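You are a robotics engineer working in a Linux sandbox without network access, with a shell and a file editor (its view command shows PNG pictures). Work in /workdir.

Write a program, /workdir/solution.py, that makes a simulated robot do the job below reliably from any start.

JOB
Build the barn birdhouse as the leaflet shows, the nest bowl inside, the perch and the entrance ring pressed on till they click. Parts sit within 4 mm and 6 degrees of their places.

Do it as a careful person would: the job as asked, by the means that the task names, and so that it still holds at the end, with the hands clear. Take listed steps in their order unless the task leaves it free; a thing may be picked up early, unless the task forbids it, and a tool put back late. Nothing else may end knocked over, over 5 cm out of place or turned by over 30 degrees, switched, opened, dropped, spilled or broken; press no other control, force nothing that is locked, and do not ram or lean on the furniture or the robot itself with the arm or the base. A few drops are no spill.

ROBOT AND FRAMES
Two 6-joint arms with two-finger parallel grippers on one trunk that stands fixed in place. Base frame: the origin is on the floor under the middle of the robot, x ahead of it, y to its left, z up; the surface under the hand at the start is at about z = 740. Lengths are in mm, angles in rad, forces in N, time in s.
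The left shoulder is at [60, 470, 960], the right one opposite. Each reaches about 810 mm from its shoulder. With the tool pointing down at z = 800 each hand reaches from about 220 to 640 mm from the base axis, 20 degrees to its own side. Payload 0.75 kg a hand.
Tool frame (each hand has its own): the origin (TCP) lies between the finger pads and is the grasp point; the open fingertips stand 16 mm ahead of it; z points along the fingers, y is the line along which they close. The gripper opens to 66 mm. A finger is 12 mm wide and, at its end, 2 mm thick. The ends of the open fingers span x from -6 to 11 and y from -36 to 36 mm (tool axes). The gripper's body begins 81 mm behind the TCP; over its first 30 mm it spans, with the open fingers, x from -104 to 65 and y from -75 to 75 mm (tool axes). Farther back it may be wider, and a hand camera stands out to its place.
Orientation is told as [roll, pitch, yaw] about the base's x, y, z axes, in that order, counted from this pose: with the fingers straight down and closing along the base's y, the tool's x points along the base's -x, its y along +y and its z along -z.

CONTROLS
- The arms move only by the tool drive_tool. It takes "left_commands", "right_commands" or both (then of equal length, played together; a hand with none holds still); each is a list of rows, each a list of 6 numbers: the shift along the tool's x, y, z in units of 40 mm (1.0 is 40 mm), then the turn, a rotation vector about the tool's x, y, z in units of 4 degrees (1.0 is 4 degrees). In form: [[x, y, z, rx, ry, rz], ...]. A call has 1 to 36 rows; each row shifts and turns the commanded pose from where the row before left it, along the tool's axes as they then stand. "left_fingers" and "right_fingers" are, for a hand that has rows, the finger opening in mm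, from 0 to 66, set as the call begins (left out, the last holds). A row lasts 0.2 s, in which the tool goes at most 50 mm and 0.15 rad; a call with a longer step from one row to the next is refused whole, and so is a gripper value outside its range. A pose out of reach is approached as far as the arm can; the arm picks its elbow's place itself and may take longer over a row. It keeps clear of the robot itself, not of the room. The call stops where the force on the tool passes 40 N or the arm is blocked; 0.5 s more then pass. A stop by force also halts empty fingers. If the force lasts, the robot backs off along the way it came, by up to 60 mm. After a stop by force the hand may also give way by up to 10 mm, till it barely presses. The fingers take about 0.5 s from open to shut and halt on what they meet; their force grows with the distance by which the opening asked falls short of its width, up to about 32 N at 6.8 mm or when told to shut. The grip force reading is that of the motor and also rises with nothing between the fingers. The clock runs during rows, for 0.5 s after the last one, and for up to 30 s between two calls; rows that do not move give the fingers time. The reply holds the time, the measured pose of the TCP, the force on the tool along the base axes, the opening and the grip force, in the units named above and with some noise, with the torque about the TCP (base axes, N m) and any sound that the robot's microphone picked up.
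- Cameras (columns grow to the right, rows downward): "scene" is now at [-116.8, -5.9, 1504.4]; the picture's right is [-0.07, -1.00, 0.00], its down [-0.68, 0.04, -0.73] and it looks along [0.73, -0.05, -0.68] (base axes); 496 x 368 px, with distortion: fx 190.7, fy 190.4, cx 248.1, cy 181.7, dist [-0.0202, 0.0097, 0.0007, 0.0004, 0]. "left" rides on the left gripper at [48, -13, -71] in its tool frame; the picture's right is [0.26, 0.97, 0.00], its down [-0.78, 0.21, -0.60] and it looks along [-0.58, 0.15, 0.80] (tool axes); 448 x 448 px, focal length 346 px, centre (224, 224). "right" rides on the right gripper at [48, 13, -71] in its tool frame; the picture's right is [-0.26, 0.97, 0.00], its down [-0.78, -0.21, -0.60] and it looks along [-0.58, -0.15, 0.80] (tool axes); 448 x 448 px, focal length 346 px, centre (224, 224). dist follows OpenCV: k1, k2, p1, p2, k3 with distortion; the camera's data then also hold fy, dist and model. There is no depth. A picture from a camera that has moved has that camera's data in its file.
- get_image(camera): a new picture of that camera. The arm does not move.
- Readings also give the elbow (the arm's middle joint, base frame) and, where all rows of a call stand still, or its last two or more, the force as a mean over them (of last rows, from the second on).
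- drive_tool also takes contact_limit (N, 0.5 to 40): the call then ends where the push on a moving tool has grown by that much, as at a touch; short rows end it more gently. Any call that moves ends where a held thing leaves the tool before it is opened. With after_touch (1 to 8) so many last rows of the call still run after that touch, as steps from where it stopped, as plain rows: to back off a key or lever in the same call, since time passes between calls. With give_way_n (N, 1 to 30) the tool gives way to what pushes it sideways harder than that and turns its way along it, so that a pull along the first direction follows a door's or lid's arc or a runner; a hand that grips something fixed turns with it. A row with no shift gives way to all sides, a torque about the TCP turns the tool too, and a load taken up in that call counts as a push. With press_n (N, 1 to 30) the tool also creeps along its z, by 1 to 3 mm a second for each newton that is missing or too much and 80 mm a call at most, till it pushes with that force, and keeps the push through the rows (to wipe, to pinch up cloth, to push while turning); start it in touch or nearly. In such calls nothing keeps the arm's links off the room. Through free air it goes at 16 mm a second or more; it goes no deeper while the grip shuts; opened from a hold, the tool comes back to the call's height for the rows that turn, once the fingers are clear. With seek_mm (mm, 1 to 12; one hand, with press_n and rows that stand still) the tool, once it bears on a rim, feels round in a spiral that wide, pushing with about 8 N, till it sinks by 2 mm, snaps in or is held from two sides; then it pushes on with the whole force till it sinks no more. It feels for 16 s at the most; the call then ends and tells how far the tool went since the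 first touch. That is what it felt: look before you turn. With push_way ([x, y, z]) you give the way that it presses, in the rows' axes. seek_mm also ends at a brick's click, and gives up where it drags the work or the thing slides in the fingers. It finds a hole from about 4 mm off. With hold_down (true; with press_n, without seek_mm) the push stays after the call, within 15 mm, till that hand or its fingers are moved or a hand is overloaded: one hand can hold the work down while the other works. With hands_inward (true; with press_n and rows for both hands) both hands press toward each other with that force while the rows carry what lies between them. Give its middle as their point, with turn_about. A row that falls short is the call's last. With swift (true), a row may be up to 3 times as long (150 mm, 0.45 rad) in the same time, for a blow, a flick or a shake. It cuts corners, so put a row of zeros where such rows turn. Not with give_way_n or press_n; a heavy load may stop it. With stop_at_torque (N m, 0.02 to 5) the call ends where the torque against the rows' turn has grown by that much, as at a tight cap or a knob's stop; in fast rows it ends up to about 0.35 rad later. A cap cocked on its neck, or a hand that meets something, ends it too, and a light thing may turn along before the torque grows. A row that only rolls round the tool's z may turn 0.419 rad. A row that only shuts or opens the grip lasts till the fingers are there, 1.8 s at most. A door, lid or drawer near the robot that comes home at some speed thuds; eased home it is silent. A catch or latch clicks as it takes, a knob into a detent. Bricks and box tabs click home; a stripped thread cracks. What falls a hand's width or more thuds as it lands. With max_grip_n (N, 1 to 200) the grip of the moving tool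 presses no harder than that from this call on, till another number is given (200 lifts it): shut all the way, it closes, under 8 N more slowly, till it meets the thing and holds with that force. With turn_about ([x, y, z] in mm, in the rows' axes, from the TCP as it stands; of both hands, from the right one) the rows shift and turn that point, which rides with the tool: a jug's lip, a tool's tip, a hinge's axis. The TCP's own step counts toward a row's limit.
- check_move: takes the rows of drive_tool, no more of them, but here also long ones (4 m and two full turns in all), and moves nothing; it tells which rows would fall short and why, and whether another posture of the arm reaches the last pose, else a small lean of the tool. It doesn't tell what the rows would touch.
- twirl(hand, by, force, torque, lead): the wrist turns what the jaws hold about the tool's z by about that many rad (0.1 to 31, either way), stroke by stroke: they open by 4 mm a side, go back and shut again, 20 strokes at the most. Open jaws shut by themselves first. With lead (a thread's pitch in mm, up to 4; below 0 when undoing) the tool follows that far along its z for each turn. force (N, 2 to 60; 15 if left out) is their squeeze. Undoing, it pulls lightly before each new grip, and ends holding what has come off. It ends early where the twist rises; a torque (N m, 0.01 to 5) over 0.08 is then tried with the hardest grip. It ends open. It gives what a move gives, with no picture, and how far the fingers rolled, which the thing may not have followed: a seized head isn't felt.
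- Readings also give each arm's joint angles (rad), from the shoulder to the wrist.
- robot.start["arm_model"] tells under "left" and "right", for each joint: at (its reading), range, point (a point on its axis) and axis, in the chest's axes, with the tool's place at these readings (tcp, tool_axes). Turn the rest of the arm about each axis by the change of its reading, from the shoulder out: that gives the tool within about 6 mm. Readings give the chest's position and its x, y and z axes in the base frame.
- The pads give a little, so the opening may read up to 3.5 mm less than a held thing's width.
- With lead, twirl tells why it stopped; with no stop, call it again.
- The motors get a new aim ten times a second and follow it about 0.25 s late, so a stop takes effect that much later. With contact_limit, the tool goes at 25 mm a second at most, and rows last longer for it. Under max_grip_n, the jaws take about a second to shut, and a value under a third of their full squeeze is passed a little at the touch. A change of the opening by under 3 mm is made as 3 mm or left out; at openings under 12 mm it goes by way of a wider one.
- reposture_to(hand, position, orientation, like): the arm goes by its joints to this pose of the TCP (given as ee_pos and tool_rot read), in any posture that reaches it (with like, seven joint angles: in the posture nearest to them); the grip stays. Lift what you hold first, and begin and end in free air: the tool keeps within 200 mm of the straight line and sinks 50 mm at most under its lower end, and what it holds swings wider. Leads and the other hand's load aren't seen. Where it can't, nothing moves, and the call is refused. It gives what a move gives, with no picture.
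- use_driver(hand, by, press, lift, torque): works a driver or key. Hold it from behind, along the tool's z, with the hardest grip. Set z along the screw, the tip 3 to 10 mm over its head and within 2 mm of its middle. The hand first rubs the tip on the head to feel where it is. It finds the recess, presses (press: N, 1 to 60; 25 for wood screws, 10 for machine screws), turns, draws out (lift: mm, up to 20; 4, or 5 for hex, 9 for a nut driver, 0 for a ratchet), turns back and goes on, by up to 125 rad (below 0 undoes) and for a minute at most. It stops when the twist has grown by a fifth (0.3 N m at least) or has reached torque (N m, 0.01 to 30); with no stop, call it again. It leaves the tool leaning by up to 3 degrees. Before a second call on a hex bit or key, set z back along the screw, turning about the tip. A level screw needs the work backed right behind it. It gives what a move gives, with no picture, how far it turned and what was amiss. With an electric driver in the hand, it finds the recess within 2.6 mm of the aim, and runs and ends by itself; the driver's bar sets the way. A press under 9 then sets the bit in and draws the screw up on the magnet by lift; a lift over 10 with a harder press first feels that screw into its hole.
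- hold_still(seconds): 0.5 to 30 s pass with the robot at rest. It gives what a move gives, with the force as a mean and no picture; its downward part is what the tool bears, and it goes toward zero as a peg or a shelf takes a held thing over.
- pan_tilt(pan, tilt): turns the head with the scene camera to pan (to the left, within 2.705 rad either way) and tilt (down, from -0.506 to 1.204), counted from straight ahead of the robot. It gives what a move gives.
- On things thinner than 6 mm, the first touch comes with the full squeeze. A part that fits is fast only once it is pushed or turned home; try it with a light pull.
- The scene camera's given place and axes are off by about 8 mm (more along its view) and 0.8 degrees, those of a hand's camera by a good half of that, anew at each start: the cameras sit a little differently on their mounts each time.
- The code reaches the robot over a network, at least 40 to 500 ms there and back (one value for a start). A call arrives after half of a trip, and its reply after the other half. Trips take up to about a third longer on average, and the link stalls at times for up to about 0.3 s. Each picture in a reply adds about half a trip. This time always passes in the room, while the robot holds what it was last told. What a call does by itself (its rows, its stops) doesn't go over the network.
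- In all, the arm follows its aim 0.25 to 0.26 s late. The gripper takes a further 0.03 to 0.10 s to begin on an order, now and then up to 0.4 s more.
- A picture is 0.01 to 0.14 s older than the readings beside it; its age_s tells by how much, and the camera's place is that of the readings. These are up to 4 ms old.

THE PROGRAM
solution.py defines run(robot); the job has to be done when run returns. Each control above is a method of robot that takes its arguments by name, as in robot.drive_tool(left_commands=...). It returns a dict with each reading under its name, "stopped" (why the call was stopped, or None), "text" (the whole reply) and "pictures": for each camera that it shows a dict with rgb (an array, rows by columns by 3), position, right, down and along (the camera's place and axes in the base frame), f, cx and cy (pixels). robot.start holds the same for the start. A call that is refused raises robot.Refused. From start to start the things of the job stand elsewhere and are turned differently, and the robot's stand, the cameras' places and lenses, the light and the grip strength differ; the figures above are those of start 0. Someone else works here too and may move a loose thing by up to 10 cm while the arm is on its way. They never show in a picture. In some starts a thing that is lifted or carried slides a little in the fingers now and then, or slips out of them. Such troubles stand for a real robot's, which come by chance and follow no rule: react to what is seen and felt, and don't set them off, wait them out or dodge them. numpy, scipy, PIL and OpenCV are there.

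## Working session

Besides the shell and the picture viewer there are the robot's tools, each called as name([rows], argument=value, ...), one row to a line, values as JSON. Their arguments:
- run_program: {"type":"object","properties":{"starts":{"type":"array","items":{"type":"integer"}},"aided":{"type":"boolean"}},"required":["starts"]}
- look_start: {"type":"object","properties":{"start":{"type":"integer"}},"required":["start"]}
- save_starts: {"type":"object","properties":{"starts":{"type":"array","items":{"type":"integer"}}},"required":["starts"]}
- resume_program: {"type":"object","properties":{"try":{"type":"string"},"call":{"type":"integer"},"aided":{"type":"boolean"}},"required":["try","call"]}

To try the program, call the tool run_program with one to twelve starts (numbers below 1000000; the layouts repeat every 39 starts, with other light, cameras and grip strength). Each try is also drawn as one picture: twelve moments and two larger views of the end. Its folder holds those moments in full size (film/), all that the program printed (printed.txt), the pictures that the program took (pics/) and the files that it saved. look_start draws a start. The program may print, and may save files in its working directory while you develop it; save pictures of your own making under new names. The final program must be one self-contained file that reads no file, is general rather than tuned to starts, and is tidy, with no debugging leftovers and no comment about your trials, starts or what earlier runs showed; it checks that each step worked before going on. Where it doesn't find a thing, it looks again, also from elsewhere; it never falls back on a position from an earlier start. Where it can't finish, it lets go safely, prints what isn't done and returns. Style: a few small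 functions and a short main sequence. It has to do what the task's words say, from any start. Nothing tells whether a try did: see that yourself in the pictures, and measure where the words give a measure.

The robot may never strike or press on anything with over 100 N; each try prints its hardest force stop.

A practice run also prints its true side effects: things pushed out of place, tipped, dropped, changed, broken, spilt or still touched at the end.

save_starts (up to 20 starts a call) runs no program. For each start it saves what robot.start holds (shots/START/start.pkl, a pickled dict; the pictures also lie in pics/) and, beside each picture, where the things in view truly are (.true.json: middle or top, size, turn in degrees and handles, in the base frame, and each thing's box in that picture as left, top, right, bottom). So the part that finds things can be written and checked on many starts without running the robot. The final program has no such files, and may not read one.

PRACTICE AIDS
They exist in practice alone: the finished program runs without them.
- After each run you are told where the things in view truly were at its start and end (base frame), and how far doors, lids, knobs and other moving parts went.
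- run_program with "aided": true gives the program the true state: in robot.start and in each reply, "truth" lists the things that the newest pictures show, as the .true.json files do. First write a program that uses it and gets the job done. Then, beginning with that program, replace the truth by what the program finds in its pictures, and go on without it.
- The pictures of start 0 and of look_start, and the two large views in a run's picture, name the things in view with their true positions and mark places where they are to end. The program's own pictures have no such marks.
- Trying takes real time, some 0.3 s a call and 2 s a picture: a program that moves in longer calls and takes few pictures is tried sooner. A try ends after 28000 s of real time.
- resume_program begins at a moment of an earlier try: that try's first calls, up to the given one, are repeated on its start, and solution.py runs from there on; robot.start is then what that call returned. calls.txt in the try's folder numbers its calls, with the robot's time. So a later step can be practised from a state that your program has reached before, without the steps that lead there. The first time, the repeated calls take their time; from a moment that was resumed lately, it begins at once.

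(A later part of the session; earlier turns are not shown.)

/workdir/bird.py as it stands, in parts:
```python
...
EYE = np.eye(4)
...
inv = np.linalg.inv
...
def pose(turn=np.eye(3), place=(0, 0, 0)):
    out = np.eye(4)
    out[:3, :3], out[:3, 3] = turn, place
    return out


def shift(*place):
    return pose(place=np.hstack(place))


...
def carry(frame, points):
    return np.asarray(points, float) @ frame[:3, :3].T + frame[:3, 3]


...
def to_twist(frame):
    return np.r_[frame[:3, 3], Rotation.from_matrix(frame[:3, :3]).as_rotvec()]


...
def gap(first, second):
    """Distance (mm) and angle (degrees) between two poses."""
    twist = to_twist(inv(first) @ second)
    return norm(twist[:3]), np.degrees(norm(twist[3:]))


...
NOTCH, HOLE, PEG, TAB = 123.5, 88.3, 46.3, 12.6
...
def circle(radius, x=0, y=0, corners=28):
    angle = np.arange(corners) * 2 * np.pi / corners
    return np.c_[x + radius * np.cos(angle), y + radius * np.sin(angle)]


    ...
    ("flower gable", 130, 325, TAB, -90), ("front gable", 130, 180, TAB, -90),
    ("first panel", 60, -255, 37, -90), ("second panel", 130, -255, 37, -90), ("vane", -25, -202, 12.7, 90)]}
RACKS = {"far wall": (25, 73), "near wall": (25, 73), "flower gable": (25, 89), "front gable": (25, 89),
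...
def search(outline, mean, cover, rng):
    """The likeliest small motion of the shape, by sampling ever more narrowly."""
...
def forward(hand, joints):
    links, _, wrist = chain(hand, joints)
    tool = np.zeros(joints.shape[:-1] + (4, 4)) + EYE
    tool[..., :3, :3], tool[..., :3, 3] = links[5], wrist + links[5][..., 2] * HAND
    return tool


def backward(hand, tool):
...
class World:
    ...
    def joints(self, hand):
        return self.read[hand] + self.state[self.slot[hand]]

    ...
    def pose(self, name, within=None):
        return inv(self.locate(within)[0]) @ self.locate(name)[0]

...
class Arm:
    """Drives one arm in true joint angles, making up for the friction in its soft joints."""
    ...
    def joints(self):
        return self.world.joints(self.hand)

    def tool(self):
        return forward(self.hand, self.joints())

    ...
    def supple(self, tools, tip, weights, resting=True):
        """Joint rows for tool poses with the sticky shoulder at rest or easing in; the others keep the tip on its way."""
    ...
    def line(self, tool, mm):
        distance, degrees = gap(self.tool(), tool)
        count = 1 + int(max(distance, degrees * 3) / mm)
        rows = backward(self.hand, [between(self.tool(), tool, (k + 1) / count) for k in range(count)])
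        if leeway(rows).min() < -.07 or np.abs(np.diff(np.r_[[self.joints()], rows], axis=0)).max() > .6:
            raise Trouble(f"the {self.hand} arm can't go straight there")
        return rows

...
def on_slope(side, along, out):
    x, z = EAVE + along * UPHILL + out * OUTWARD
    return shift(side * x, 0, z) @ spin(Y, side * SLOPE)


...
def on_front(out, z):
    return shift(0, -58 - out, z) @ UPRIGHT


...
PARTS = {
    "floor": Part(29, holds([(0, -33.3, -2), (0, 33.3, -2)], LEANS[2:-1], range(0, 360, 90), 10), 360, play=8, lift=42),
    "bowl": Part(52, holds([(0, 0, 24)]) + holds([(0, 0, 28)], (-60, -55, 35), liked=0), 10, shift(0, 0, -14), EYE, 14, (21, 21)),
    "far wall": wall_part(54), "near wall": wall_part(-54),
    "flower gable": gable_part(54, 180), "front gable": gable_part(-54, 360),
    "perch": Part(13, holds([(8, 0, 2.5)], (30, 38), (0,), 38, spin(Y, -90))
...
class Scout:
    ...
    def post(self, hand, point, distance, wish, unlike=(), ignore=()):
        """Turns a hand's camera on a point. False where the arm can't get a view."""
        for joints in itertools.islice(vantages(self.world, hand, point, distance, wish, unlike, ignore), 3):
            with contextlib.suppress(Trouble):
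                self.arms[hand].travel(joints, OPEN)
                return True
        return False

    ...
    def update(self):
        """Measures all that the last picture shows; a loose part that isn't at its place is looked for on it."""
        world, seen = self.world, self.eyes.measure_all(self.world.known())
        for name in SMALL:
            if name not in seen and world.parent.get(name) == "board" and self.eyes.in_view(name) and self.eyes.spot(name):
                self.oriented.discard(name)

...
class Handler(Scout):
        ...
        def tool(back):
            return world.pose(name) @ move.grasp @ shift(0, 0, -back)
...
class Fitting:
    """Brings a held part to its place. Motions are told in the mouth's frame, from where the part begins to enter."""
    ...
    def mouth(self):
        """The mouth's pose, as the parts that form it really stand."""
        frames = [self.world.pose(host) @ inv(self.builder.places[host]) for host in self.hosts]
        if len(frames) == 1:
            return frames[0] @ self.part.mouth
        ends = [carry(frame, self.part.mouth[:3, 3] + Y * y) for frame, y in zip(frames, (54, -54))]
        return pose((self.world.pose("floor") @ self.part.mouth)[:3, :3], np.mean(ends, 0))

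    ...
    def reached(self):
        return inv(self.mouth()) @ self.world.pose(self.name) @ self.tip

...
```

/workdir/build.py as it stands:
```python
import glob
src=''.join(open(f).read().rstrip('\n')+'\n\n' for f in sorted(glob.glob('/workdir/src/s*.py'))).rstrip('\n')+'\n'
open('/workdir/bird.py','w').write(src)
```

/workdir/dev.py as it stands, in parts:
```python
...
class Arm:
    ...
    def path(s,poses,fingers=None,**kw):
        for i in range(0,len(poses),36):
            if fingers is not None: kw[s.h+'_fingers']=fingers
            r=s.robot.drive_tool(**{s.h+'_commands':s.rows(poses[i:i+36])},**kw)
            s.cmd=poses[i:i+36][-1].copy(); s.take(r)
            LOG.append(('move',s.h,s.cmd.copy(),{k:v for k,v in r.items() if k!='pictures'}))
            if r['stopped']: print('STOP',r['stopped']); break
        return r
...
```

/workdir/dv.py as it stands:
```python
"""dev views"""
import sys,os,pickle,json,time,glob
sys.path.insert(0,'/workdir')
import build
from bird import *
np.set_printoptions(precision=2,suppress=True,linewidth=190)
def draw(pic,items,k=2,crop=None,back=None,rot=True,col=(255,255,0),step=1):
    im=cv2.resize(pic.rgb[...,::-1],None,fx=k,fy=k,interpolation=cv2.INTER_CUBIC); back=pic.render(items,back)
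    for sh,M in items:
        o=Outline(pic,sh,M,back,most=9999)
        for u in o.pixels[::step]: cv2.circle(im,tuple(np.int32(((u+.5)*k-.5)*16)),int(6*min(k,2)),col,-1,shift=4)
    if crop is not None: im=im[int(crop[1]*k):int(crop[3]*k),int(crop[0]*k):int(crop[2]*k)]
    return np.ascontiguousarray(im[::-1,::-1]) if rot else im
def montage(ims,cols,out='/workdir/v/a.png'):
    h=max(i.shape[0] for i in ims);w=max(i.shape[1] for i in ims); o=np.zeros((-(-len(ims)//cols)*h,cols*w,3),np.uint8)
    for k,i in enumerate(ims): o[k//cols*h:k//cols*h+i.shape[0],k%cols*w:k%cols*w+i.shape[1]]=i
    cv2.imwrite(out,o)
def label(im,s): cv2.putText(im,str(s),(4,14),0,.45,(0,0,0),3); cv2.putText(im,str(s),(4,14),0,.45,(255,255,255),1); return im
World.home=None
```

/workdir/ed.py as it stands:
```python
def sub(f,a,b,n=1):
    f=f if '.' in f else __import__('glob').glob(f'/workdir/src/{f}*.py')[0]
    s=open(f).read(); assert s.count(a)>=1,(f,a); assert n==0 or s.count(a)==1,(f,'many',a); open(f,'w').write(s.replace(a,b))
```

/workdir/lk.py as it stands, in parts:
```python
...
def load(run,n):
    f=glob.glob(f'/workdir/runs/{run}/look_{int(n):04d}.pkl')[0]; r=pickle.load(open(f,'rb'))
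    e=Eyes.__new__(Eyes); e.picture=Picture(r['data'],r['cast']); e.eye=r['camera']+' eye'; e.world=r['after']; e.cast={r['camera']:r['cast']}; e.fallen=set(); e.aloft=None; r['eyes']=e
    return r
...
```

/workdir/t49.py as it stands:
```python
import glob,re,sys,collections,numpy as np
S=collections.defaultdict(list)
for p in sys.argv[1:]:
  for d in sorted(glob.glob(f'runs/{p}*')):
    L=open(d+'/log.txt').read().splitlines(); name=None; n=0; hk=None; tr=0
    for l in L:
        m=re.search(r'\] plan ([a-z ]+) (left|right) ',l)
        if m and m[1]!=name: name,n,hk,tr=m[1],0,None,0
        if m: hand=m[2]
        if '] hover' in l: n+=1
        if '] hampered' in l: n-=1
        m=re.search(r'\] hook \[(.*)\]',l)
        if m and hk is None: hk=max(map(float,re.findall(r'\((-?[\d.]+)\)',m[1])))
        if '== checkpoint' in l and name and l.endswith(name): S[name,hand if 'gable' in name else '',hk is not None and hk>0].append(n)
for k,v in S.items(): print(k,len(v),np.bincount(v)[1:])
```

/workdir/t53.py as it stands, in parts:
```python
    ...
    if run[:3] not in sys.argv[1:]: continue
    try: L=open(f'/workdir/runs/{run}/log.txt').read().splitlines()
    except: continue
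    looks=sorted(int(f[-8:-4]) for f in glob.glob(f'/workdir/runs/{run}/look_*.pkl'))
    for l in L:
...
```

```bash
cd /workdir && python t49.py 051 053 057 | tail -20; cat > t57.py <<'E'
"""splay and lean at the panel's tries"""
from lk import *
import re
np.set_printoptions(precision=1,suppress=True,linewidth=200)
def splay(w): return np.subtract(*[carry(w.pose(n,'floor'),Z*NOTCH)[1] for n in GABLES])-108
for run in sorted(glob.glob('/workdir/runs/0*_start*')):
    run=run.split('/')[-1]
    if run[:3] not in sys.argv[1:]: continue
    L=open(f'/workdir/runs/{run}/log.txt').read().splitlines()
    num=lambda l:int(l[1:].split()[0])
    ck={l.split('checkpoint ')[1]:num(l) for l in L if 'checkpoint' in l and l[0]=='['}
    if 'first panel' not in ck: continue
    looks=sorted(int(f[-8:-4]) for f in glob.glob(f'/workdir/runs/{run}/look_*.pkl'))
    out=[]
    for l in L:
        if l[0]!='[' or not ck['ring']<num(l)<=ck['first panel']: continue
        if 'splay' in l and 'False' not in l: out.append('beam:%.1f'%float(l.split()[-1]))
        if 'nudge right' in l: out.append('NUDGE')
        if '] slide' in l and num(l)>ck['beam']:
            k=[x for x in looks if x<num(l)][-1]; w=pickle.load(open(f'/workdir/runs/{run}/look_{k:04d}.pkl','rb'))['after']
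            d=float(l.split()[-1]); out.append('%.1f%s'%(splay(w),'*' if d>=1.4 else ''))
    print(run[4:],*out)
E
python t57.py 051 053 057
```

```text
('floor', '', False) 34 []
('bowl', '', False) 33 [32  1]
('far wall', '', False) 33 [32  0  1]
('near wall', '', False) 33 [31  2]
('flower gable', 'left', True) 33 [11 12  2  5  1  0  0  1  0  0  0  0  1]
('front gable', 'left', False) 29 [10 10  3  5  0  0  0  0  0  1]
('perch', '', False) 33 [ 8  9 11  4  1]
('ring', '', True) 33 [33]
('beam', '', True) 33 [28  0  2  2  1]
('first panel', '', False) 33 [11  4  2  5  4  2  2  2  1]
('second panel', '', False) 33 [20  6  0  6  0  1]
('cupola', '', False) 33 [22  6  4  0  1]
('hat', '', False) 33 [22  8  0  3]
('vane', '', False) 33 [25  6  2]
('front gable', 'left', True) 4 [2 0 2]
start375 beam:3.1 NUDGE 0.1 0.0 -0.0 0.3 0.2 0.7 0.7* 0.8*
start376 beam:2.9 NUDGE 0.2 0.2* 0.4*
start377 beam:3.8 NUDGE 0.7 0.5 0.3* 0.4*
start378 beam:1.6 NUDGE 0.5* 0.0*
start379 beam:6.4 NUDGE 0.9* 0.4*
start380 beam:0.3 0.3* 0.5*
start381 beam:1.4 NUDGE 0.4* 0.6*
start382 beam:2.1 NUDGE 0.4 1.1* 0.5*
start383 beam:2.7 NUDGE 0.3 0.5* 0.3*
start384 beam:1.1 1.0 0.9 1.1 1.0 0.8 0.2*
start385 beam:1.2 1.7 1.7 0.8 0.7 1.0* 0.7*
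start386 beam:6.0 NUDGE 0.5 0.5 0.9 1.2 1.3 1.3 1.3 NUDGE 0.6 0.3* 0.6* 0.6*
start387 beam:1.0 0.9 0.6 0.4 0.4 0.4 0.5* 0.4*
start388 beam:2.6 NUDGE 0.4 0.8 0.6 0.7 0.7* 0.6*
start389 beam:1.8 NUDGE 0.3 0.4 0.6 0.6 0.6* 0.3 0.5 -0.0 -0.1 0.2 0.1 0.2 0.6 0.6 0.6 0.3* 0.0*
start390 beam:5.6 NUDGE 0.4* 0.3 0.2 0.1 0.2* 1.0* 0.8*
start391 beam:0.8 0.8* 0.9 1.1 1.7 1.7 NUDGE 7.2 6.9 NUDGE 0.3* 0.0*
start392 beam:9.8 NUDGE 0.4 0.7 1.5 1.2 1.1 0.5* 0.9 1.0 0.8* 0.7*
start393 beam:1.4 NUDGE -0.7 -0.3 1.1 1.0 1.1 1.6* 1.5 1.1 1.1 1.4 1.3 2.7 NUDGE -0.1* 0.4*
start394 beam:0.9 1.4 0.8 0.9 0.9 1.0 0.7* 1.2* 0.8*
start396 beam:0.6 0.1 0.4*
start366 beam:1.1 beam:1.2 0.5 0.3 0.2 0.1 0.1 1.0 0.5*
start397 beam:6.5 NUDGE 0.4* 0.4 0.0 0.3* 0.4*
start398 beam:0.9 0.5* 0.7*
start399 beam:1.1 1.0 0.9 1.0 0.9* 0.8 0.2 0.1 0.3 0.4* 0.4*
start400 beam:0.6 0.2* 0.6*
start401 beam:1.9 NUDGE -0.0* 0.1*
start402 beam:2.4 NUDGE 0.1* 0.3* 0.1*
start403 beam:0.3 0.4* 0.3*
start404 beam:1.4 NUDGE 0.1 0.0* 0.3* 0.5* 0.8*
start405 beam:2.2 NUDGE 0.7 1.3 1.6* 1.4* 0.6*
start406 beam:2.2 NUDGE 0.3 0.2 0.2 0.6 0.6 1.3 1.3 NUDGE 7.0 7.0 NUDGE NUDGE 0.3* 0.5*
start407 beam:0.6 0.2* 0.3* 0.2*
```

```bash
cd /workdir && cat > t58.py <<'E'
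"""offsets at the panel's straight tries against success"""
import glob,sys,re,numpy as np
np.set_printoptions(precision=2,suppress=True,linewidth=200)
import cv2
PREV={'first panel':'beam','second panel':'first panel','perch':'front gable','front gable':'flower gable','cupola':'second panel','hat':'cupola'}
ims=[]
for name,prev in PREV.items():
    D=[];S=[]
    for run in sorted(glob.glob('/workdir/runs/0*_start*')):
        if run.split('/')[-1][:3] not in sys.argv[1:]: continue
        try: L=[l for l in open(f'{run}/log.txt').read().splitlines() if l[:1]=='[']
        except: continue
        num=lambda l:int(l[1:].split()[0])
        ck={l.split('checkpoint ')[1]:num(l) for l in L if 'checkpoint' in l}
        if name not in ck or prev not in ck: continue
        E=[(m[1],np.array(m[2].split(),float),float(m[3])) for l in L if ck[prev]<num(l)<=ck[name] for m in [re.search(r'\] (hover|slide|sight) \[(.*)\] (\S+)',l)] if m]
        for a,b,c in zip(E,E[1:],E[2:]):
            if (a[0],b[0],c[0])==('hover','slide','sight') and abs(a[1][3:5]).max()<4: D.append(np.r_[a[1],b[1],c[1],c[2]>=1.4])
        S+=[e[1] for e in E[:-1] if e[0]=='sight' and 1.4<e[2]<5]
    D=np.array(D);S=np.array(S);ok=D[:,-1]>0
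    print(name,len(D),ok.mean().round(2),'entered mean',S.mean(0),'sd',S.std(0))
    for t,k in (('hover',0),('slide',6),('sight',12)):
        print('   ',t,'ok',D[ok,k:k+6].mean(0),D[ok,k:k+6].std(0),' no',D[~ok,k:k+6].mean(0),D[~ok,k:k+6].std(0))
    im=np.full((400,400,3),255,np.uint8); cv2.line(im,(200,0),(200,400),(0,0,0)); cv2.line(im,(0,200),(400,200),(0,0,0)); cv2.rectangle(im,(100,100),(300,300),(180,180,180))
    for d in D: cv2.circle(im,(int(200+50*(d[0]+d[6])),int(200-50*(d[1]+d[7]))),3,(0,160,0) if d[-1] else (0,0,255),-1)
    cv2.putText(im,name,(5,15),0,.5,(0,0,0)); ims.append(im)
cv2.imwrite('v/a.png',np.vstack([np.hstack(ims[:3]),np.hstack(ims[3:])]))
E
python t58.py 036 037 039 041 044 046 051 053 057
```

```text
first panel 286 0.29 entered mean [ 0.66 -0.12 -3.42 -0.36  1.07 -0.28] sd [0.4  0.51 1.04 0.36 0.67 0.28]
    hover ok [ 0.09  0.01  1.64 -0.1   0.13 -0.06] [0.37 0.37 0.85 0.18 0.4  0.12]  no [-0.01  0.    1.8  -0.19  0.43 -0.09] [0.42 0.54 0.87 0.18 0.34 0.14]
    slide ok [ 0.2  -0.17 -3.39 -0.4   1.22 -0.25] [0.59 0.49 1.24 0.21 0.31 0.18]  no [-0.1  -0.05 -0.15 -0.02  1.21 -0.21] [0.66 0.66 0.92 0.23 0.26 0.18]
    sight ok [ 0.66 -0.17 -3.68 -0.47  1.34 -0.34] [0.4  0.5  1.28 0.35 0.52 0.32]  no [ 0.11  0.02 -0.02  0.07  1.19 -0.25] [0.83 0.77 0.79 0.38 0.31 0.42]
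second panel 197 0.46 entered mean [-0.29 -0.06 -3.85 -0.15 -1.05 -0.04] sd [0.61 0.46 1.13 1.42 1.05 0.27]
    hover ok [ 0.04  0.    1.79 -0.12 -0.43 -0.04] [0.31 0.29 0.68 0.2  0.5  0.11]  no [ 0.03 -0.03  1.82 -0.15 -0.54 -0.05] [0.42 0.41 0.63 0.2  0.47 0.1 ]
    slide ok [-0.36 -0.19 -3.3  -0.51 -1.69 -0.09] [0.49 0.38 0.89 0.25 0.5  0.13]  no [-0.15  0.5  -0.55 -0.13 -1.68 -0.13] [0.79 0.82 0.84 0.22 0.51 0.14]
    sight ok [-0.33 -0.16 -3.62 -0.66 -1.47 -0.11] [0.53 0.41 0.95 0.55 0.64 0.19]  no [-0.2  -0.02 -0.35  0.03 -1.47 -0.11] [0.92 0.69 0.8  0.45 0.67 0.2 ]
perch 232 0.38 entered mean [-0.01  0.19 -3.05 -0.48 -0.83  1.11] sd [0.32 0.6  0.77 1.22 0.46 0.75]
    hover ok [ 0.    0.2   1.99 -0.1  -0.23  0.35] [0.38 0.43 0.52 0.19 0.3  0.34]  no [ 0.02  0.07  1.9  -0.13 -0.36  0.49] [0.4  0.47 0.51 0.21 0.29 0.38]
    slide ok [ 0.23  0.51 -3.17 -0.22 -0.84  1.08] [0.52 0.62 0.71 0.28 0.29 0.34]  no [ 0.68  0.07 -2.15 -0.27 -0.9   1.19] [0.81 0.88 0.81 0.31 0.3  0.35]
    sight ok [-0.01  0.19 -2.96 -0.49 -0.91  1.25] [0.32 0.58 0.73 1.17 0.4  0.64]  no [ 0.51 -0.32 -0.33  1.86 -1.03  1.24] [0.88 0.74 0.54 1.1  0.41 0.7 ]
front gable 218 0.38 entered mean [-0.1   0.03 -3.16 -0.66  0.01 -0.12] sd [0.46 0.34 0.92 0.29 0.18 0.16]
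    hover ok [ 0.    0.03  1.87 -0.25 -0.02 -0.06] [0.25 0.41 0.95 0.26 0.09 0.15]  no [ 0.03  0.08  1.8  -0.18  0.   -0.05] [0.31 0.48 0.89 0.27 0.1  0.14]
    slide ok [-0.02  0.17 -3.11 -0.59 -0.   -0.12] [0.38 0.43 0.98 0.28 0.12 0.13]  no [ 0.89 -0.74 -0.4  -0.57 -0.27 -0.14] [0.63 0.74 0.67 0.29 0.2  0.2 ]
    sight ok [-0.1   0.03 -3.25 -0.69  0.02 -0.14] [0.45 0.34 1.04 0.26 0.18 0.16]  no [ 0.69 -0.42 -0.43 -0.45 -0.22 -0.09] [0.74 0.85 0.6  0.39 0.25 0.2 ]
cupola 136 0.7 entered mean [ 0.01  0.21 -3.13 -0.28  0.02  0.14] sd [0.33 0.43 0.84 0.32 0.63 0.28]
    hover ok [ 0.06  0.03  2.   -0.04 -0.07  0.07] [0.28 0.37 0.71 0.21 0.2  0.17]  no [ 0.04 -0.01  1.72 -0.07 -0.1   0.08] [0.34 0.4  0.81 0.31 0.28 0.18]
    slide ok [-0.16 -0.06 -3.25 -0.32 -0.28  0.11] [0.47 0.61 1.43 0.24 0.23 0.21]  no [ 0.1  -0.92 -0.39 -0.56 -0.4   0.12] [0.56 0.81 0.81 0.33 0.27 0.21]
    sight ok [ 0.    0.26 -3.55 -0.26  0.08  0.14] [0.31 0.43 1.25 0.32 0.75 0.28]  no [-0.05 -0.45 -0.27 -0.54 -0.33  0.06] [0.67 0.76 0.81 0.37 0.64 0.27]
hat 138 0.68 entered mean [-0.25 -0.25 -3.43 -0.44 -0.32  0.04] sd [0.46 0.45 0.92 0.64 0.55 0.34]
    hover ok [ 0.02 -0.01  1.9  -0.08 -0.14  0.05] [0.28 0.32 0.75 0.22 0.23 0.22]  no [ 0.09  0.07  1.58 -0.03 -0.04  0.02] [0.28 0.38 0.77 0.26 0.17 0.22]
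    slide ok [-0.19 -0.07 -3.48 -0.19 -0.32  0.07] [0.61 0.5  1.08 0.3  0.27 0.32]  no [ 0.86 -0.54  0.11 -0.36 -0.45 -0.06] [1.02 0.85 0.79 0.43 0.27 0.3 ]
    sight ok [-0.28 -0.23 -3.5  -0.4  -0.24  0.08] [0.45 0.43 1.05 0.64 0.51 0.31]  no [ 0.22  0.06 -0.02 -0.55 -0.92 -0.03] [0.89 0.81 0.94 0.61 0.8  0.33]
```

View /workdir/v/a.png

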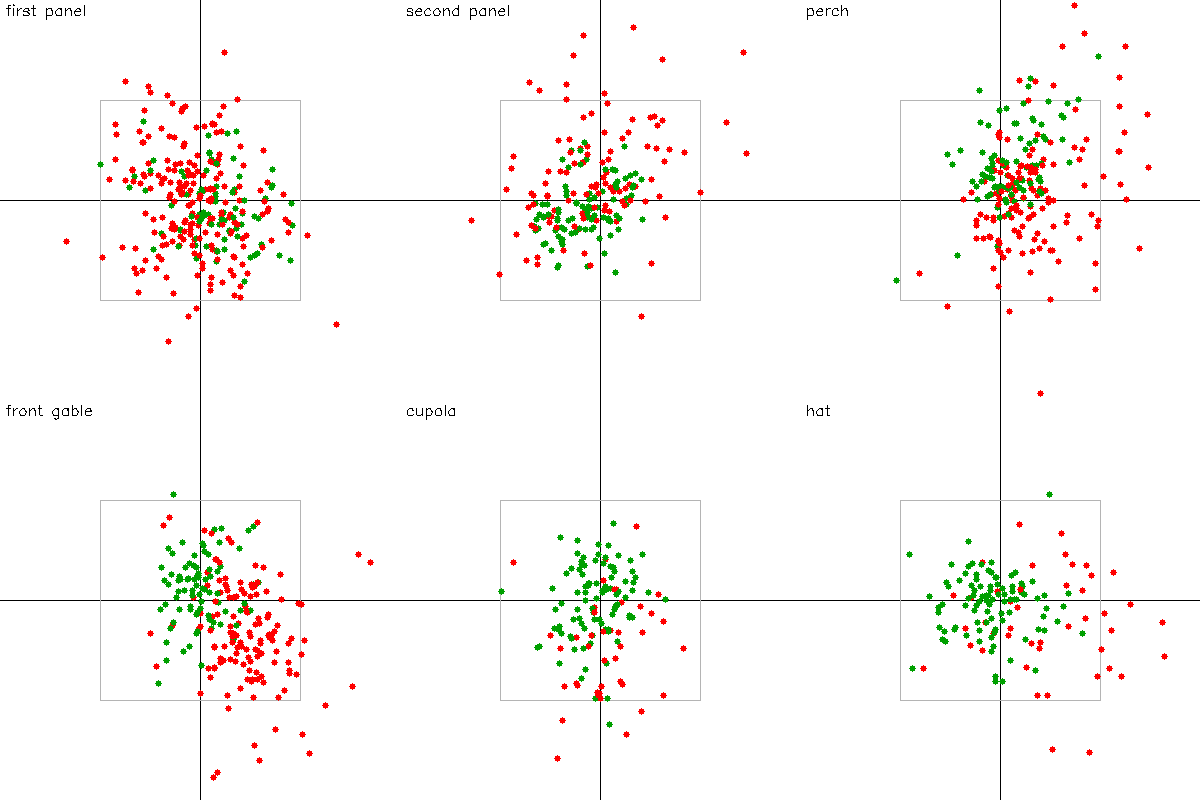

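```bash
cd /workdir && cat > t59.py <<'E'
"""best aim from hover offsets"""
import glob,sys,re,numpy as np
from scipy.optimize import minimize
np.set_printoptions(precision=2,suppress=True,linewidth=200)
PREV={'first panel':'beam','second panel':'first panel','perch':'front gable','front gable':'flower gable','flower gable':'near wall','cupola':'second panel','hat':'cupola','vane':'hat'}
for name,prev in PREV.items():
  for hook in (0,1):
    D=[]
    for run in sorted(glob.glob('/workdir/runs/0*_start*')):
        if run.split('/')[-1][:3] not in sys.argv[1:]: continue
        try: L=[l for l in open(f'{run}/log.txt').read().splitlines() if l[:1]=='[']
        except: continue
        num=lambda l:int(l[1:].split()[0])
        ck={l.split('checkpoint ')[1]:num(l) for l in L if 'checkpoint' in l}
        if name not in ck or prev not in ck: continue
        E=[(m[1],np.array(m[2].split(),float),float(m[3])) for l in L if ck[prev]<num(l)<=ck[name] for m in [re.search(r'\] (hover|slide|sight) \[(.*)\] (\S+)',l)] if m]
        for a,b,c in zip(E,E[1:],E[2:]):
            if (a[0],b[0],c[0])==('hover','slide','sight') and (abs(a[1][3:5]).max()>4)==hook: D.append(np.r_[a[1],b[1],c[1],c[2]>=1.4])
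    if len(D)<30: continue
    D=np.array(D); ok=D[:,-1]; m=D[:,:2].mean(0); P=D[:,:2]-m
    def prob(p,P): return 1/(1+np.exp(-p[4]))*np.exp(-.5*(((P-p[:2])/np.exp(p[2:4]))**2).sum(1))
    def nll(p,P,ok): q=prob(p,P).clip(.02,.98); return -(ok*np.log(q)+(1-ok)*np.log(1-q)).sum()+(p[:2]**2).sum()/.7+((p[2:4]+.4)**2).sum()*2+p[4]**2/8
    rng=np.random.default_rng(0); B=[]
    for _ in range(30):
        i=rng.integers(len(D),size=len(D)); B.append(minimize(nll,[0,0,-.4,-.4,1],args=(P[i],ok[i]),method='Nelder-Mead').x)
    B=np.array(B); p=B.mean(0)
    print(name,hook,len(D),'rate',ok.mean().round(2),'mean',m,'best',p[:2],'+-',B.std(0)[:2],'width',np.exp(p[2:4]),'then',prob(p,P+p[:2]).mean().round(2),'corr',np.corrcoef(D[:,:6].T,ok)[-1,:6])
E
python t59.py 036 037 039 041 044 046 051 053 057
```

```text
first panel 0 286 rate 0.29 mean [0.02 0.  ] best [0.4  0.07] +- [0.22 0.09] width [0.89 0.63] then 0.32 corr [ 0.11  0.01 -0.09  0.2  -0.36  0.12]
second panel 0 197 rate 0.46 mean [ 0.03 -0.01] best [0.09 0.13] +- [0.11 0.09] width [0.73 0.65] then 0.48 corr [ 0.    0.04 -0.02  0.08  0.12  0.05]
perch 0 232 rate 0.38 mean [0.01 0.12] best [-0.03  0.44] +- [0.24 0.16] width [0.77 0.67] then 0.46 corr [-0.03  0.13  0.09  0.08  0.21 -0.19]
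front gable 0 218 rate 0.38 mean [0.02 0.06] best [-0.05 -0.18] +- [0.1  0.21] width [0.54 0.91] then 0.41 corr [-0.04 -0.05  0.04 -0.13 -0.11 -0.05]
flower gable 0 96 rate 0.46 mean [ 0.05 -0.13] best [-0.36  0.17] +- [0.23 0.1 ] width [0.98 0.55] then 0.55 corr [-0.18  0.17 -0.04 -0.1  -0.08  0.13]
flower gable 1 148 rate 0.35 mean [-0.01 -1.91] best [0.21 0.03] +- [0.17 0.16] width [0.77 0.76] then 0.38 corr [0.1  0.   0.   0.07 0.15 0.05]
cupola 0 136 rate 0.7 mean [0.05 0.02] best [-0.04  0.07] +- [0.21 0.2 ] width [0.92 1.04] then 0.72 corr [ 0.03  0.05  0.17  0.05  0.07 -0.03]
hat 0 138 rate 0.68 mean [0.04 0.01] best [-0.23 -0.13] +- [0.18 0.1 ] width [1.   0.86] then 0.72 corr [-0.11 -0.12  0.19 -0.1  -0.22  0.07]
vane 0 121 rate 0.79 mean [0.04 0.04] best [-0.24  0.02] +- [0.19 0.15] width [1.08 0.91] then 0.81 corr [-0.   -0.02  0.07  0.02 -0.12  0.08]
```

```bash
cd /workdir && cat > t60.py <<'E'
"""shoulder offset at hover against success"""
import glob,sys,re,numpy as np
np.set_printoptions(precision=2,suppress=True,linewidth=200)
PREV={'first panel':'beam','second panel':'first panel','perch':'front gable','front gable':'flower gable','flower gable':'near wall','cupola':'second panel','hat':'cupola','vane':'hat'}
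for name,prev in PREV.items():
    D=[]
    for run in sorted(glob.glob('/workdir/runs/0*_start*')):
        if run.split('/')[-1][:3] not in sys.argv[1:]: continue
        try: L=[l for l in open(f'{run}/log.txt').read().splitlines() if l[:1]=='[']; Q={int(l.split()[0]):np.array(eval(l.split(' q ')[1])) for l in open(f'{run}/moves.txt')}
        except: continue
        num=lambda l:int(l[1:].split()[0])
        ck={l.split('checkpoint ')[1]:num(l) for l in L if 'checkpoint' in l}
        if name not in ck or prev not in ck: continue
        E=[(m[1][:6],np.array(m[2].split(),float),float(m[3]),num(l)) for l in L if ck[prev]<num(l)<=ck[name] for m in [re.search(r'\] +(hover|slide|sight|settle \d) \[(.*)\] (\S+)',l)] if m]
        for s,a,b,c in zip(E,E[1:],E[2:],E[3:]):
            if (s[0],a[0],b[0],c[0])==('settle','hover','slide','sight') and abs(a[1][3:5]).max()<4: D.append(np.r_[s[2],1000*(Q[b[3]]-Q[a[3]])[1],a[1][2],b[1],c[2]>=1.4])
    D=np.array(D); D=D[D[:,0].argsort()]
    print(name)
    for g in np.array_split(D,5): print('   offset %5.1f dq %5.1f hoverz %4.1f'%tuple(g[:,:3].mean(0)),'slide',g[:,3:9].mean(0),'ok %.2f'%g[:,-1].mean())
E
python t60.py 036 037 039 041 044 046 051 053 057
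```

```text
first panel
   offset  -6.6 dq   2.0 hoverz  2.0 slide [-0.02 -0.01 -0.34 -0.11  1.32 -0.25] ok 0.09
   offset  -5.1 dq   0.4 hoverz  2.0 slide [-0.12 -0.09 -0.5  -0.14  1.34 -0.25] ok 0.11
   offset  -3.6 dq   0.4 hoverz  1.8 slide [-0.03 -0.05 -0.9  -0.11  1.29 -0.25] ok 0.23
   offset  -1.5 dq  -0.2 hoverz  1.6 slide [ 0.16 -0.2  -1.7  -0.2   1.19 -0.22] ok 0.49
   offset   1.5 dq  -0.4 hoverz  1.4 slide [-0.06 -0.07 -1.96 -0.09  0.92 -0.13] ok 0.53
second panel
   offset -12.1 dq  -0.3 hoverz  1.7 slide [-0.28  0.12 -1.87 -0.5  -2.24 -0.14] ok 0.45
   offset  -9.8 dq  -0.9 hoverz  1.8 slide [-0.28  0.25 -1.52 -0.39 -2.07 -0.13] ok 0.40
   offset  -5.4 dq  -0.8 hoverz  2.0 slide [-0.11  0.21 -1.37 -0.23 -1.68 -0.11] ok 0.33
   offset  -1.5 dq   0.3 hoverz  1.7 slide [-0.23  0.25 -1.95 -0.18 -1.3  -0.09] ok 0.54
   offset   1.7 dq  -0.1 hoverz  1.8 slide [-0.31  0.1  -2.4  -0.2  -1.09 -0.07] ok 0.59
perch
   offset  -8.4 dq   2.7 hoverz  2.0 slide [ 0.62  0.06 -2.13 -0.35 -1.03  1.31] ok 0.21
   offset  -6.6 dq   1.0 hoverz  2.0 slide [ 0.53  0.28 -2.62 -0.31 -1.02  1.33] ok 0.34
   offset  -5.0 dq   0.5 hoverz  2.0 slide [ 0.53  0.23 -2.5  -0.3  -0.97  1.24] ok 0.37
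   offset  -2.9 dq   0.0 hoverz  1.9 slide [ 0.35  0.27 -2.67 -0.21 -0.82  1.1 ] ok 0.46
   offset   0.8 dq  -0.1 hoverz  1.8 slide [ 0.52  0.33 -2.78 -0.09 -0.53  0.74] ok 0.52
front gable
   offset -10.9 dq  -0.2 hoverz  1.6 slide [ 0.32 -0.35 -1.8  -0.87 -0.18 -0.18] ok 0.48
   offset  -6.8 dq  -0.8 hoverz  1.8 slide [ 0.48 -0.42 -1.45 -0.74 -0.16 -0.16] ok 0.36
   offset  -4.4 dq  -1.0 hoverz  1.8 slide [ 0.58 -0.2  -1.5  -0.59 -0.14 -0.13] ok 0.45
   offset  -1.6 dq  -0.9 hoverz  1.9 slide [ 0.65 -0.49 -1.26 -0.46 -0.15 -0.09] ok 0.33
   offset   2.4 dq  -1.2 hoverz  2.1 slide [ 0.72 -0.49 -1.13 -0.23 -0.21 -0.1 ] ok 0.28
flower gable
   offset -10.3 dq  -1.4 hoverz  2.1 slide [ 0.2  -0.72 -2.09 -1.51  0.01 -0.33] ok 0.55
   offset  -7.3 dq  -1.6 hoverz  2.0 slide [ 0.65 -0.43 -1.45 -1.25 -0.1  -0.23] ok 0.42
   offset  -6.1 dq  -1.9 hoverz  2.0 slide [ 0.61 -0.3  -1.85 -1.13 -0.2  -0.2 ] ok 0.37
   offset  -4.8 dq  -1.5 hoverz  1.9 slide [ 0.4  -0.51 -2.01 -1.06 -0.05 -0.26] ok 0.47
   offset  -2.9 dq  -1.5 hoverz  1.9 slide [ 0.51 -0.33 -1.82 -0.92 -0.11 -0.18] ok 0.47
cupola
   offset  -6.1 dq  -0.4 hoverz  1.9 slide [-0.15 -0.46 -2.18 -0.68 -0.58  0.13] ok 0.57
   offset  -3.5 dq  -0.3 hoverz  1.8 slide [-0.04 -0.26 -2.67 -0.53 -0.45  0.12] ok 0.74
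   offset  -1.8 dq  -0.4 hoverz  2.1 slide [ 0.02 -0.14 -2.79 -0.33 -0.33  0.19] ok 0.81
   offset   0.8 dq  -0.9 hoverz  1.9 slide [-0.14 -0.23 -2.58 -0.26 -0.19  0.1 ] ok 0.81
   offset   4.3 dq  -1.4 hoverz  1.8 slide [-0.09 -0.51 -1.74 -0.14 -0.01 -0.01] ok 0.56
hat
   offset  -6.9 dq   0.5 hoverz  1.8 slide [ 0.11  0.07 -2.82 -0.36 -0.6   0.12] ok 0.82
   offset  -4.1 dq   0.5 hoverz  1.6 slide [ 0.22 -0.5  -2.05 -0.38 -0.47 -0.03] ok 0.61
   offset  -1.9 dq  -0.8 hoverz  1.7 slide [-0.13 -0.24 -2.32 -0.26 -0.27  0.05] ok 0.71
   offset  -0.0 dq  -0.2 hoverz  2.0 slide [ 0.03 -0.17 -2.53 -0.18 -0.22 -0.04] ok 0.67
   offset   4.0 dq  -1.0 hoverz  1.9 slide [ 0.48 -0.25 -1.93 -0.02 -0.21  0.03] ok 0.59
vane
   offset  -4.0 dq   0.5 hoverz  1.9 slide [ 0.28  0.42 -2.53  0.33 -0.39 -0.36] ok 0.80
   offset  -2.2 dq   0.5 hoverz  1.9 slide [-0.33  0.27 -3.    0.22 -0.26 -0.16] ok 0.79
   offset  -0.9 dq   0.4 hoverz  1.6 slide [-0.46  0.27 -2.88  0.2  -0.19 -0.04] ok 0.75
   offset   0.5 dq   0.7 hoverz  2.0 slide [-0.14  0.18 -2.77  0.13 -0.1  -0.01] ok 0.83
   offset   5.2 dq  -0.2 hoverz  1.8 slide [-0.13  0.24 -2.57 -0.1   0.12  0.08] ok 0.75
```

```bash
cd /workdir && python - <<'E'
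from ed import sub
sub('s6','''    def supple(self, tools, tip, weights, resting=True):
        """Joint rows for tool poses with the sticky shoulder at rest or easing in; the others keep the tip on its way."""''','''    def supple(self, tools, tip, weights, bend, resting=True):
        """Joint rows for tool poses with the sticky shoulder at rest or easing in; the others bend to keep the tip's way."""''')
sub('s6','''        way = np.insert(-np.linalg.lstsq(np.delete(slope, 1, 1), slope[:, 1], rcond=None)[0], 1, 1)
        give = .04 / np.abs(way).max()
        return rows + np.outer(np.clip(self.joints()[1] - rows[:, 1] if resting else easing, -give, give), way)
''','''        others = np.linalg.pinv(slope * [1, 0, 1, 1, 1, 1])
        give = bend / max(np.abs(others @ slope[:, 1]).max(), 1)
        rows[:, 1] += np.clip(self.joints()[1] - rows[:, 1] if resting else easing, -give, give)
        for _ in range(3):
            rows -= [others @ (to_twist(miss) * weights) for miss in inv(tools @ tip) @ forward(self.hand, rows) @ tip]
        return rows
''')
sub('s6','rows = self.supple(tools, tip, weights)','rows = self.supple(tools, tip, weights, .04)')
sub('sa','self.arm.supple(tools, self.hold, self.weights, short)','self.arm.supple(tools, self.hold, self.weights, .08, short)')
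sub('s8','place = on_slope(side, 20.65, 4)','place = on_slope(side, 20.45, 4)')
sub('s8','on_front(18, PEG), on_front(8.8, PEG), 8.8','on_front(18, PEG + .4), on_front(8.8, PEG + .4), 8.8')
sub('sa','if self.name != "bowl" and self.builder.post(','if self.builder.post(')
E
cp bird.py /tmp/bird_old.py; python build.py; cat > t61.py <<'E'
import sys; sys.path.insert(0,'/tmp')
from lk import *
import bird_old, bird
np.set_printoptions(precision=2,suppress=True,linewidth=200)
b=pickle.load(open('/workdir/runs/057_start406/ck_0484.pkl','rb'))
w=load('057_start406',684)['after']; b.world.__dict__.update(w.__dict__)
class M: hand='right'; turn=EYE
for t in PARTS['first panel'].alike:
    M.turn=t; b.move=M; f=Fitting(b,'first panel')
    if gap(f.reached(),EYE)[1]<20: break
arm=f.arm; tools=np.array([f.tool(shift(0,0,z)) for z in np.linspace(1,-3.5,6)])
q=backward('right',f.tool(shift(0,0,1.8))); q[1]-=.006; b.world.read['right']=q-b.world.state[b.world.slot['right']]; arm.aim=arm.joints()
for rows in (bird_old.Arm.supple(arm,tools,f.hold,f.weights), arm.supple(tools,f.hold,f.weights,.08)):
    for r in rows: print(to_twist(inv(f.mouth())@forward('right',r)@f.hold)*[1,1,1,57,57,57],(r-q)*1000)
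E
python t61.py
```

```text
[ 0.09 -0.15  1.29 -0.33  0.8  -0.19] [ -0.87   0.    -2.56 -13.26 -18.65  21.13]
[ 0.1  -0.18  0.46 -0.4   0.98 -0.23] [ -0.34   0.    -2.12 -14.22 -20.9   23.88]
[ 0.12 -0.21 -0.38 -0.47  1.16 -0.27] [  0.2    0.    -1.7  -15.2  -23.17  26.67]
[ 0.13 -0.24 -1.22 -0.55  1.35 -0.31] [  0.74   0.    -1.29 -16.22 -25.46  29.5 ]
[ 0.11 -0.22 -2.12 -0.56  1.38 -0.31] [  1.59   1.42  -0.2  -14.32 -23.83  27.96]
[ 0.09 -0.19 -3.04 -0.56  1.39 -0.3 ] [  2.51   3.12   1.02 -11.86 -21.41  25.54]
[-0.03 -0.01  1.23 -0.34  0.86 -0.15] [ -0.93   0.    -3.03 -14.99 -19.2   23.17]
[-0.03 -0.02  0.38 -0.42  1.05 -0.18] [ -0.42   0.    -2.7  -16.33 -21.57  26.37]
[-0.04 -0.02 -0.47 -0.5   1.24 -0.22] [  0.09   0.    -2.39 -17.72 -23.96  29.61]
[-0.05 -0.02 -1.32 -0.58  1.44 -0.25] [  0.59   0.    -2.1  -19.14 -26.37  32.89]
[-0.05 -0.03 -2.17 -0.66  1.63 -0.28] [  1.09   0.    -1.81 -20.6  -28.79  36.22]
[-0.06 -0.03 -3.01 -0.73  1.82 -0.32] [  1.59   0.    -1.54 -22.1  -31.24  39.6 ]
```

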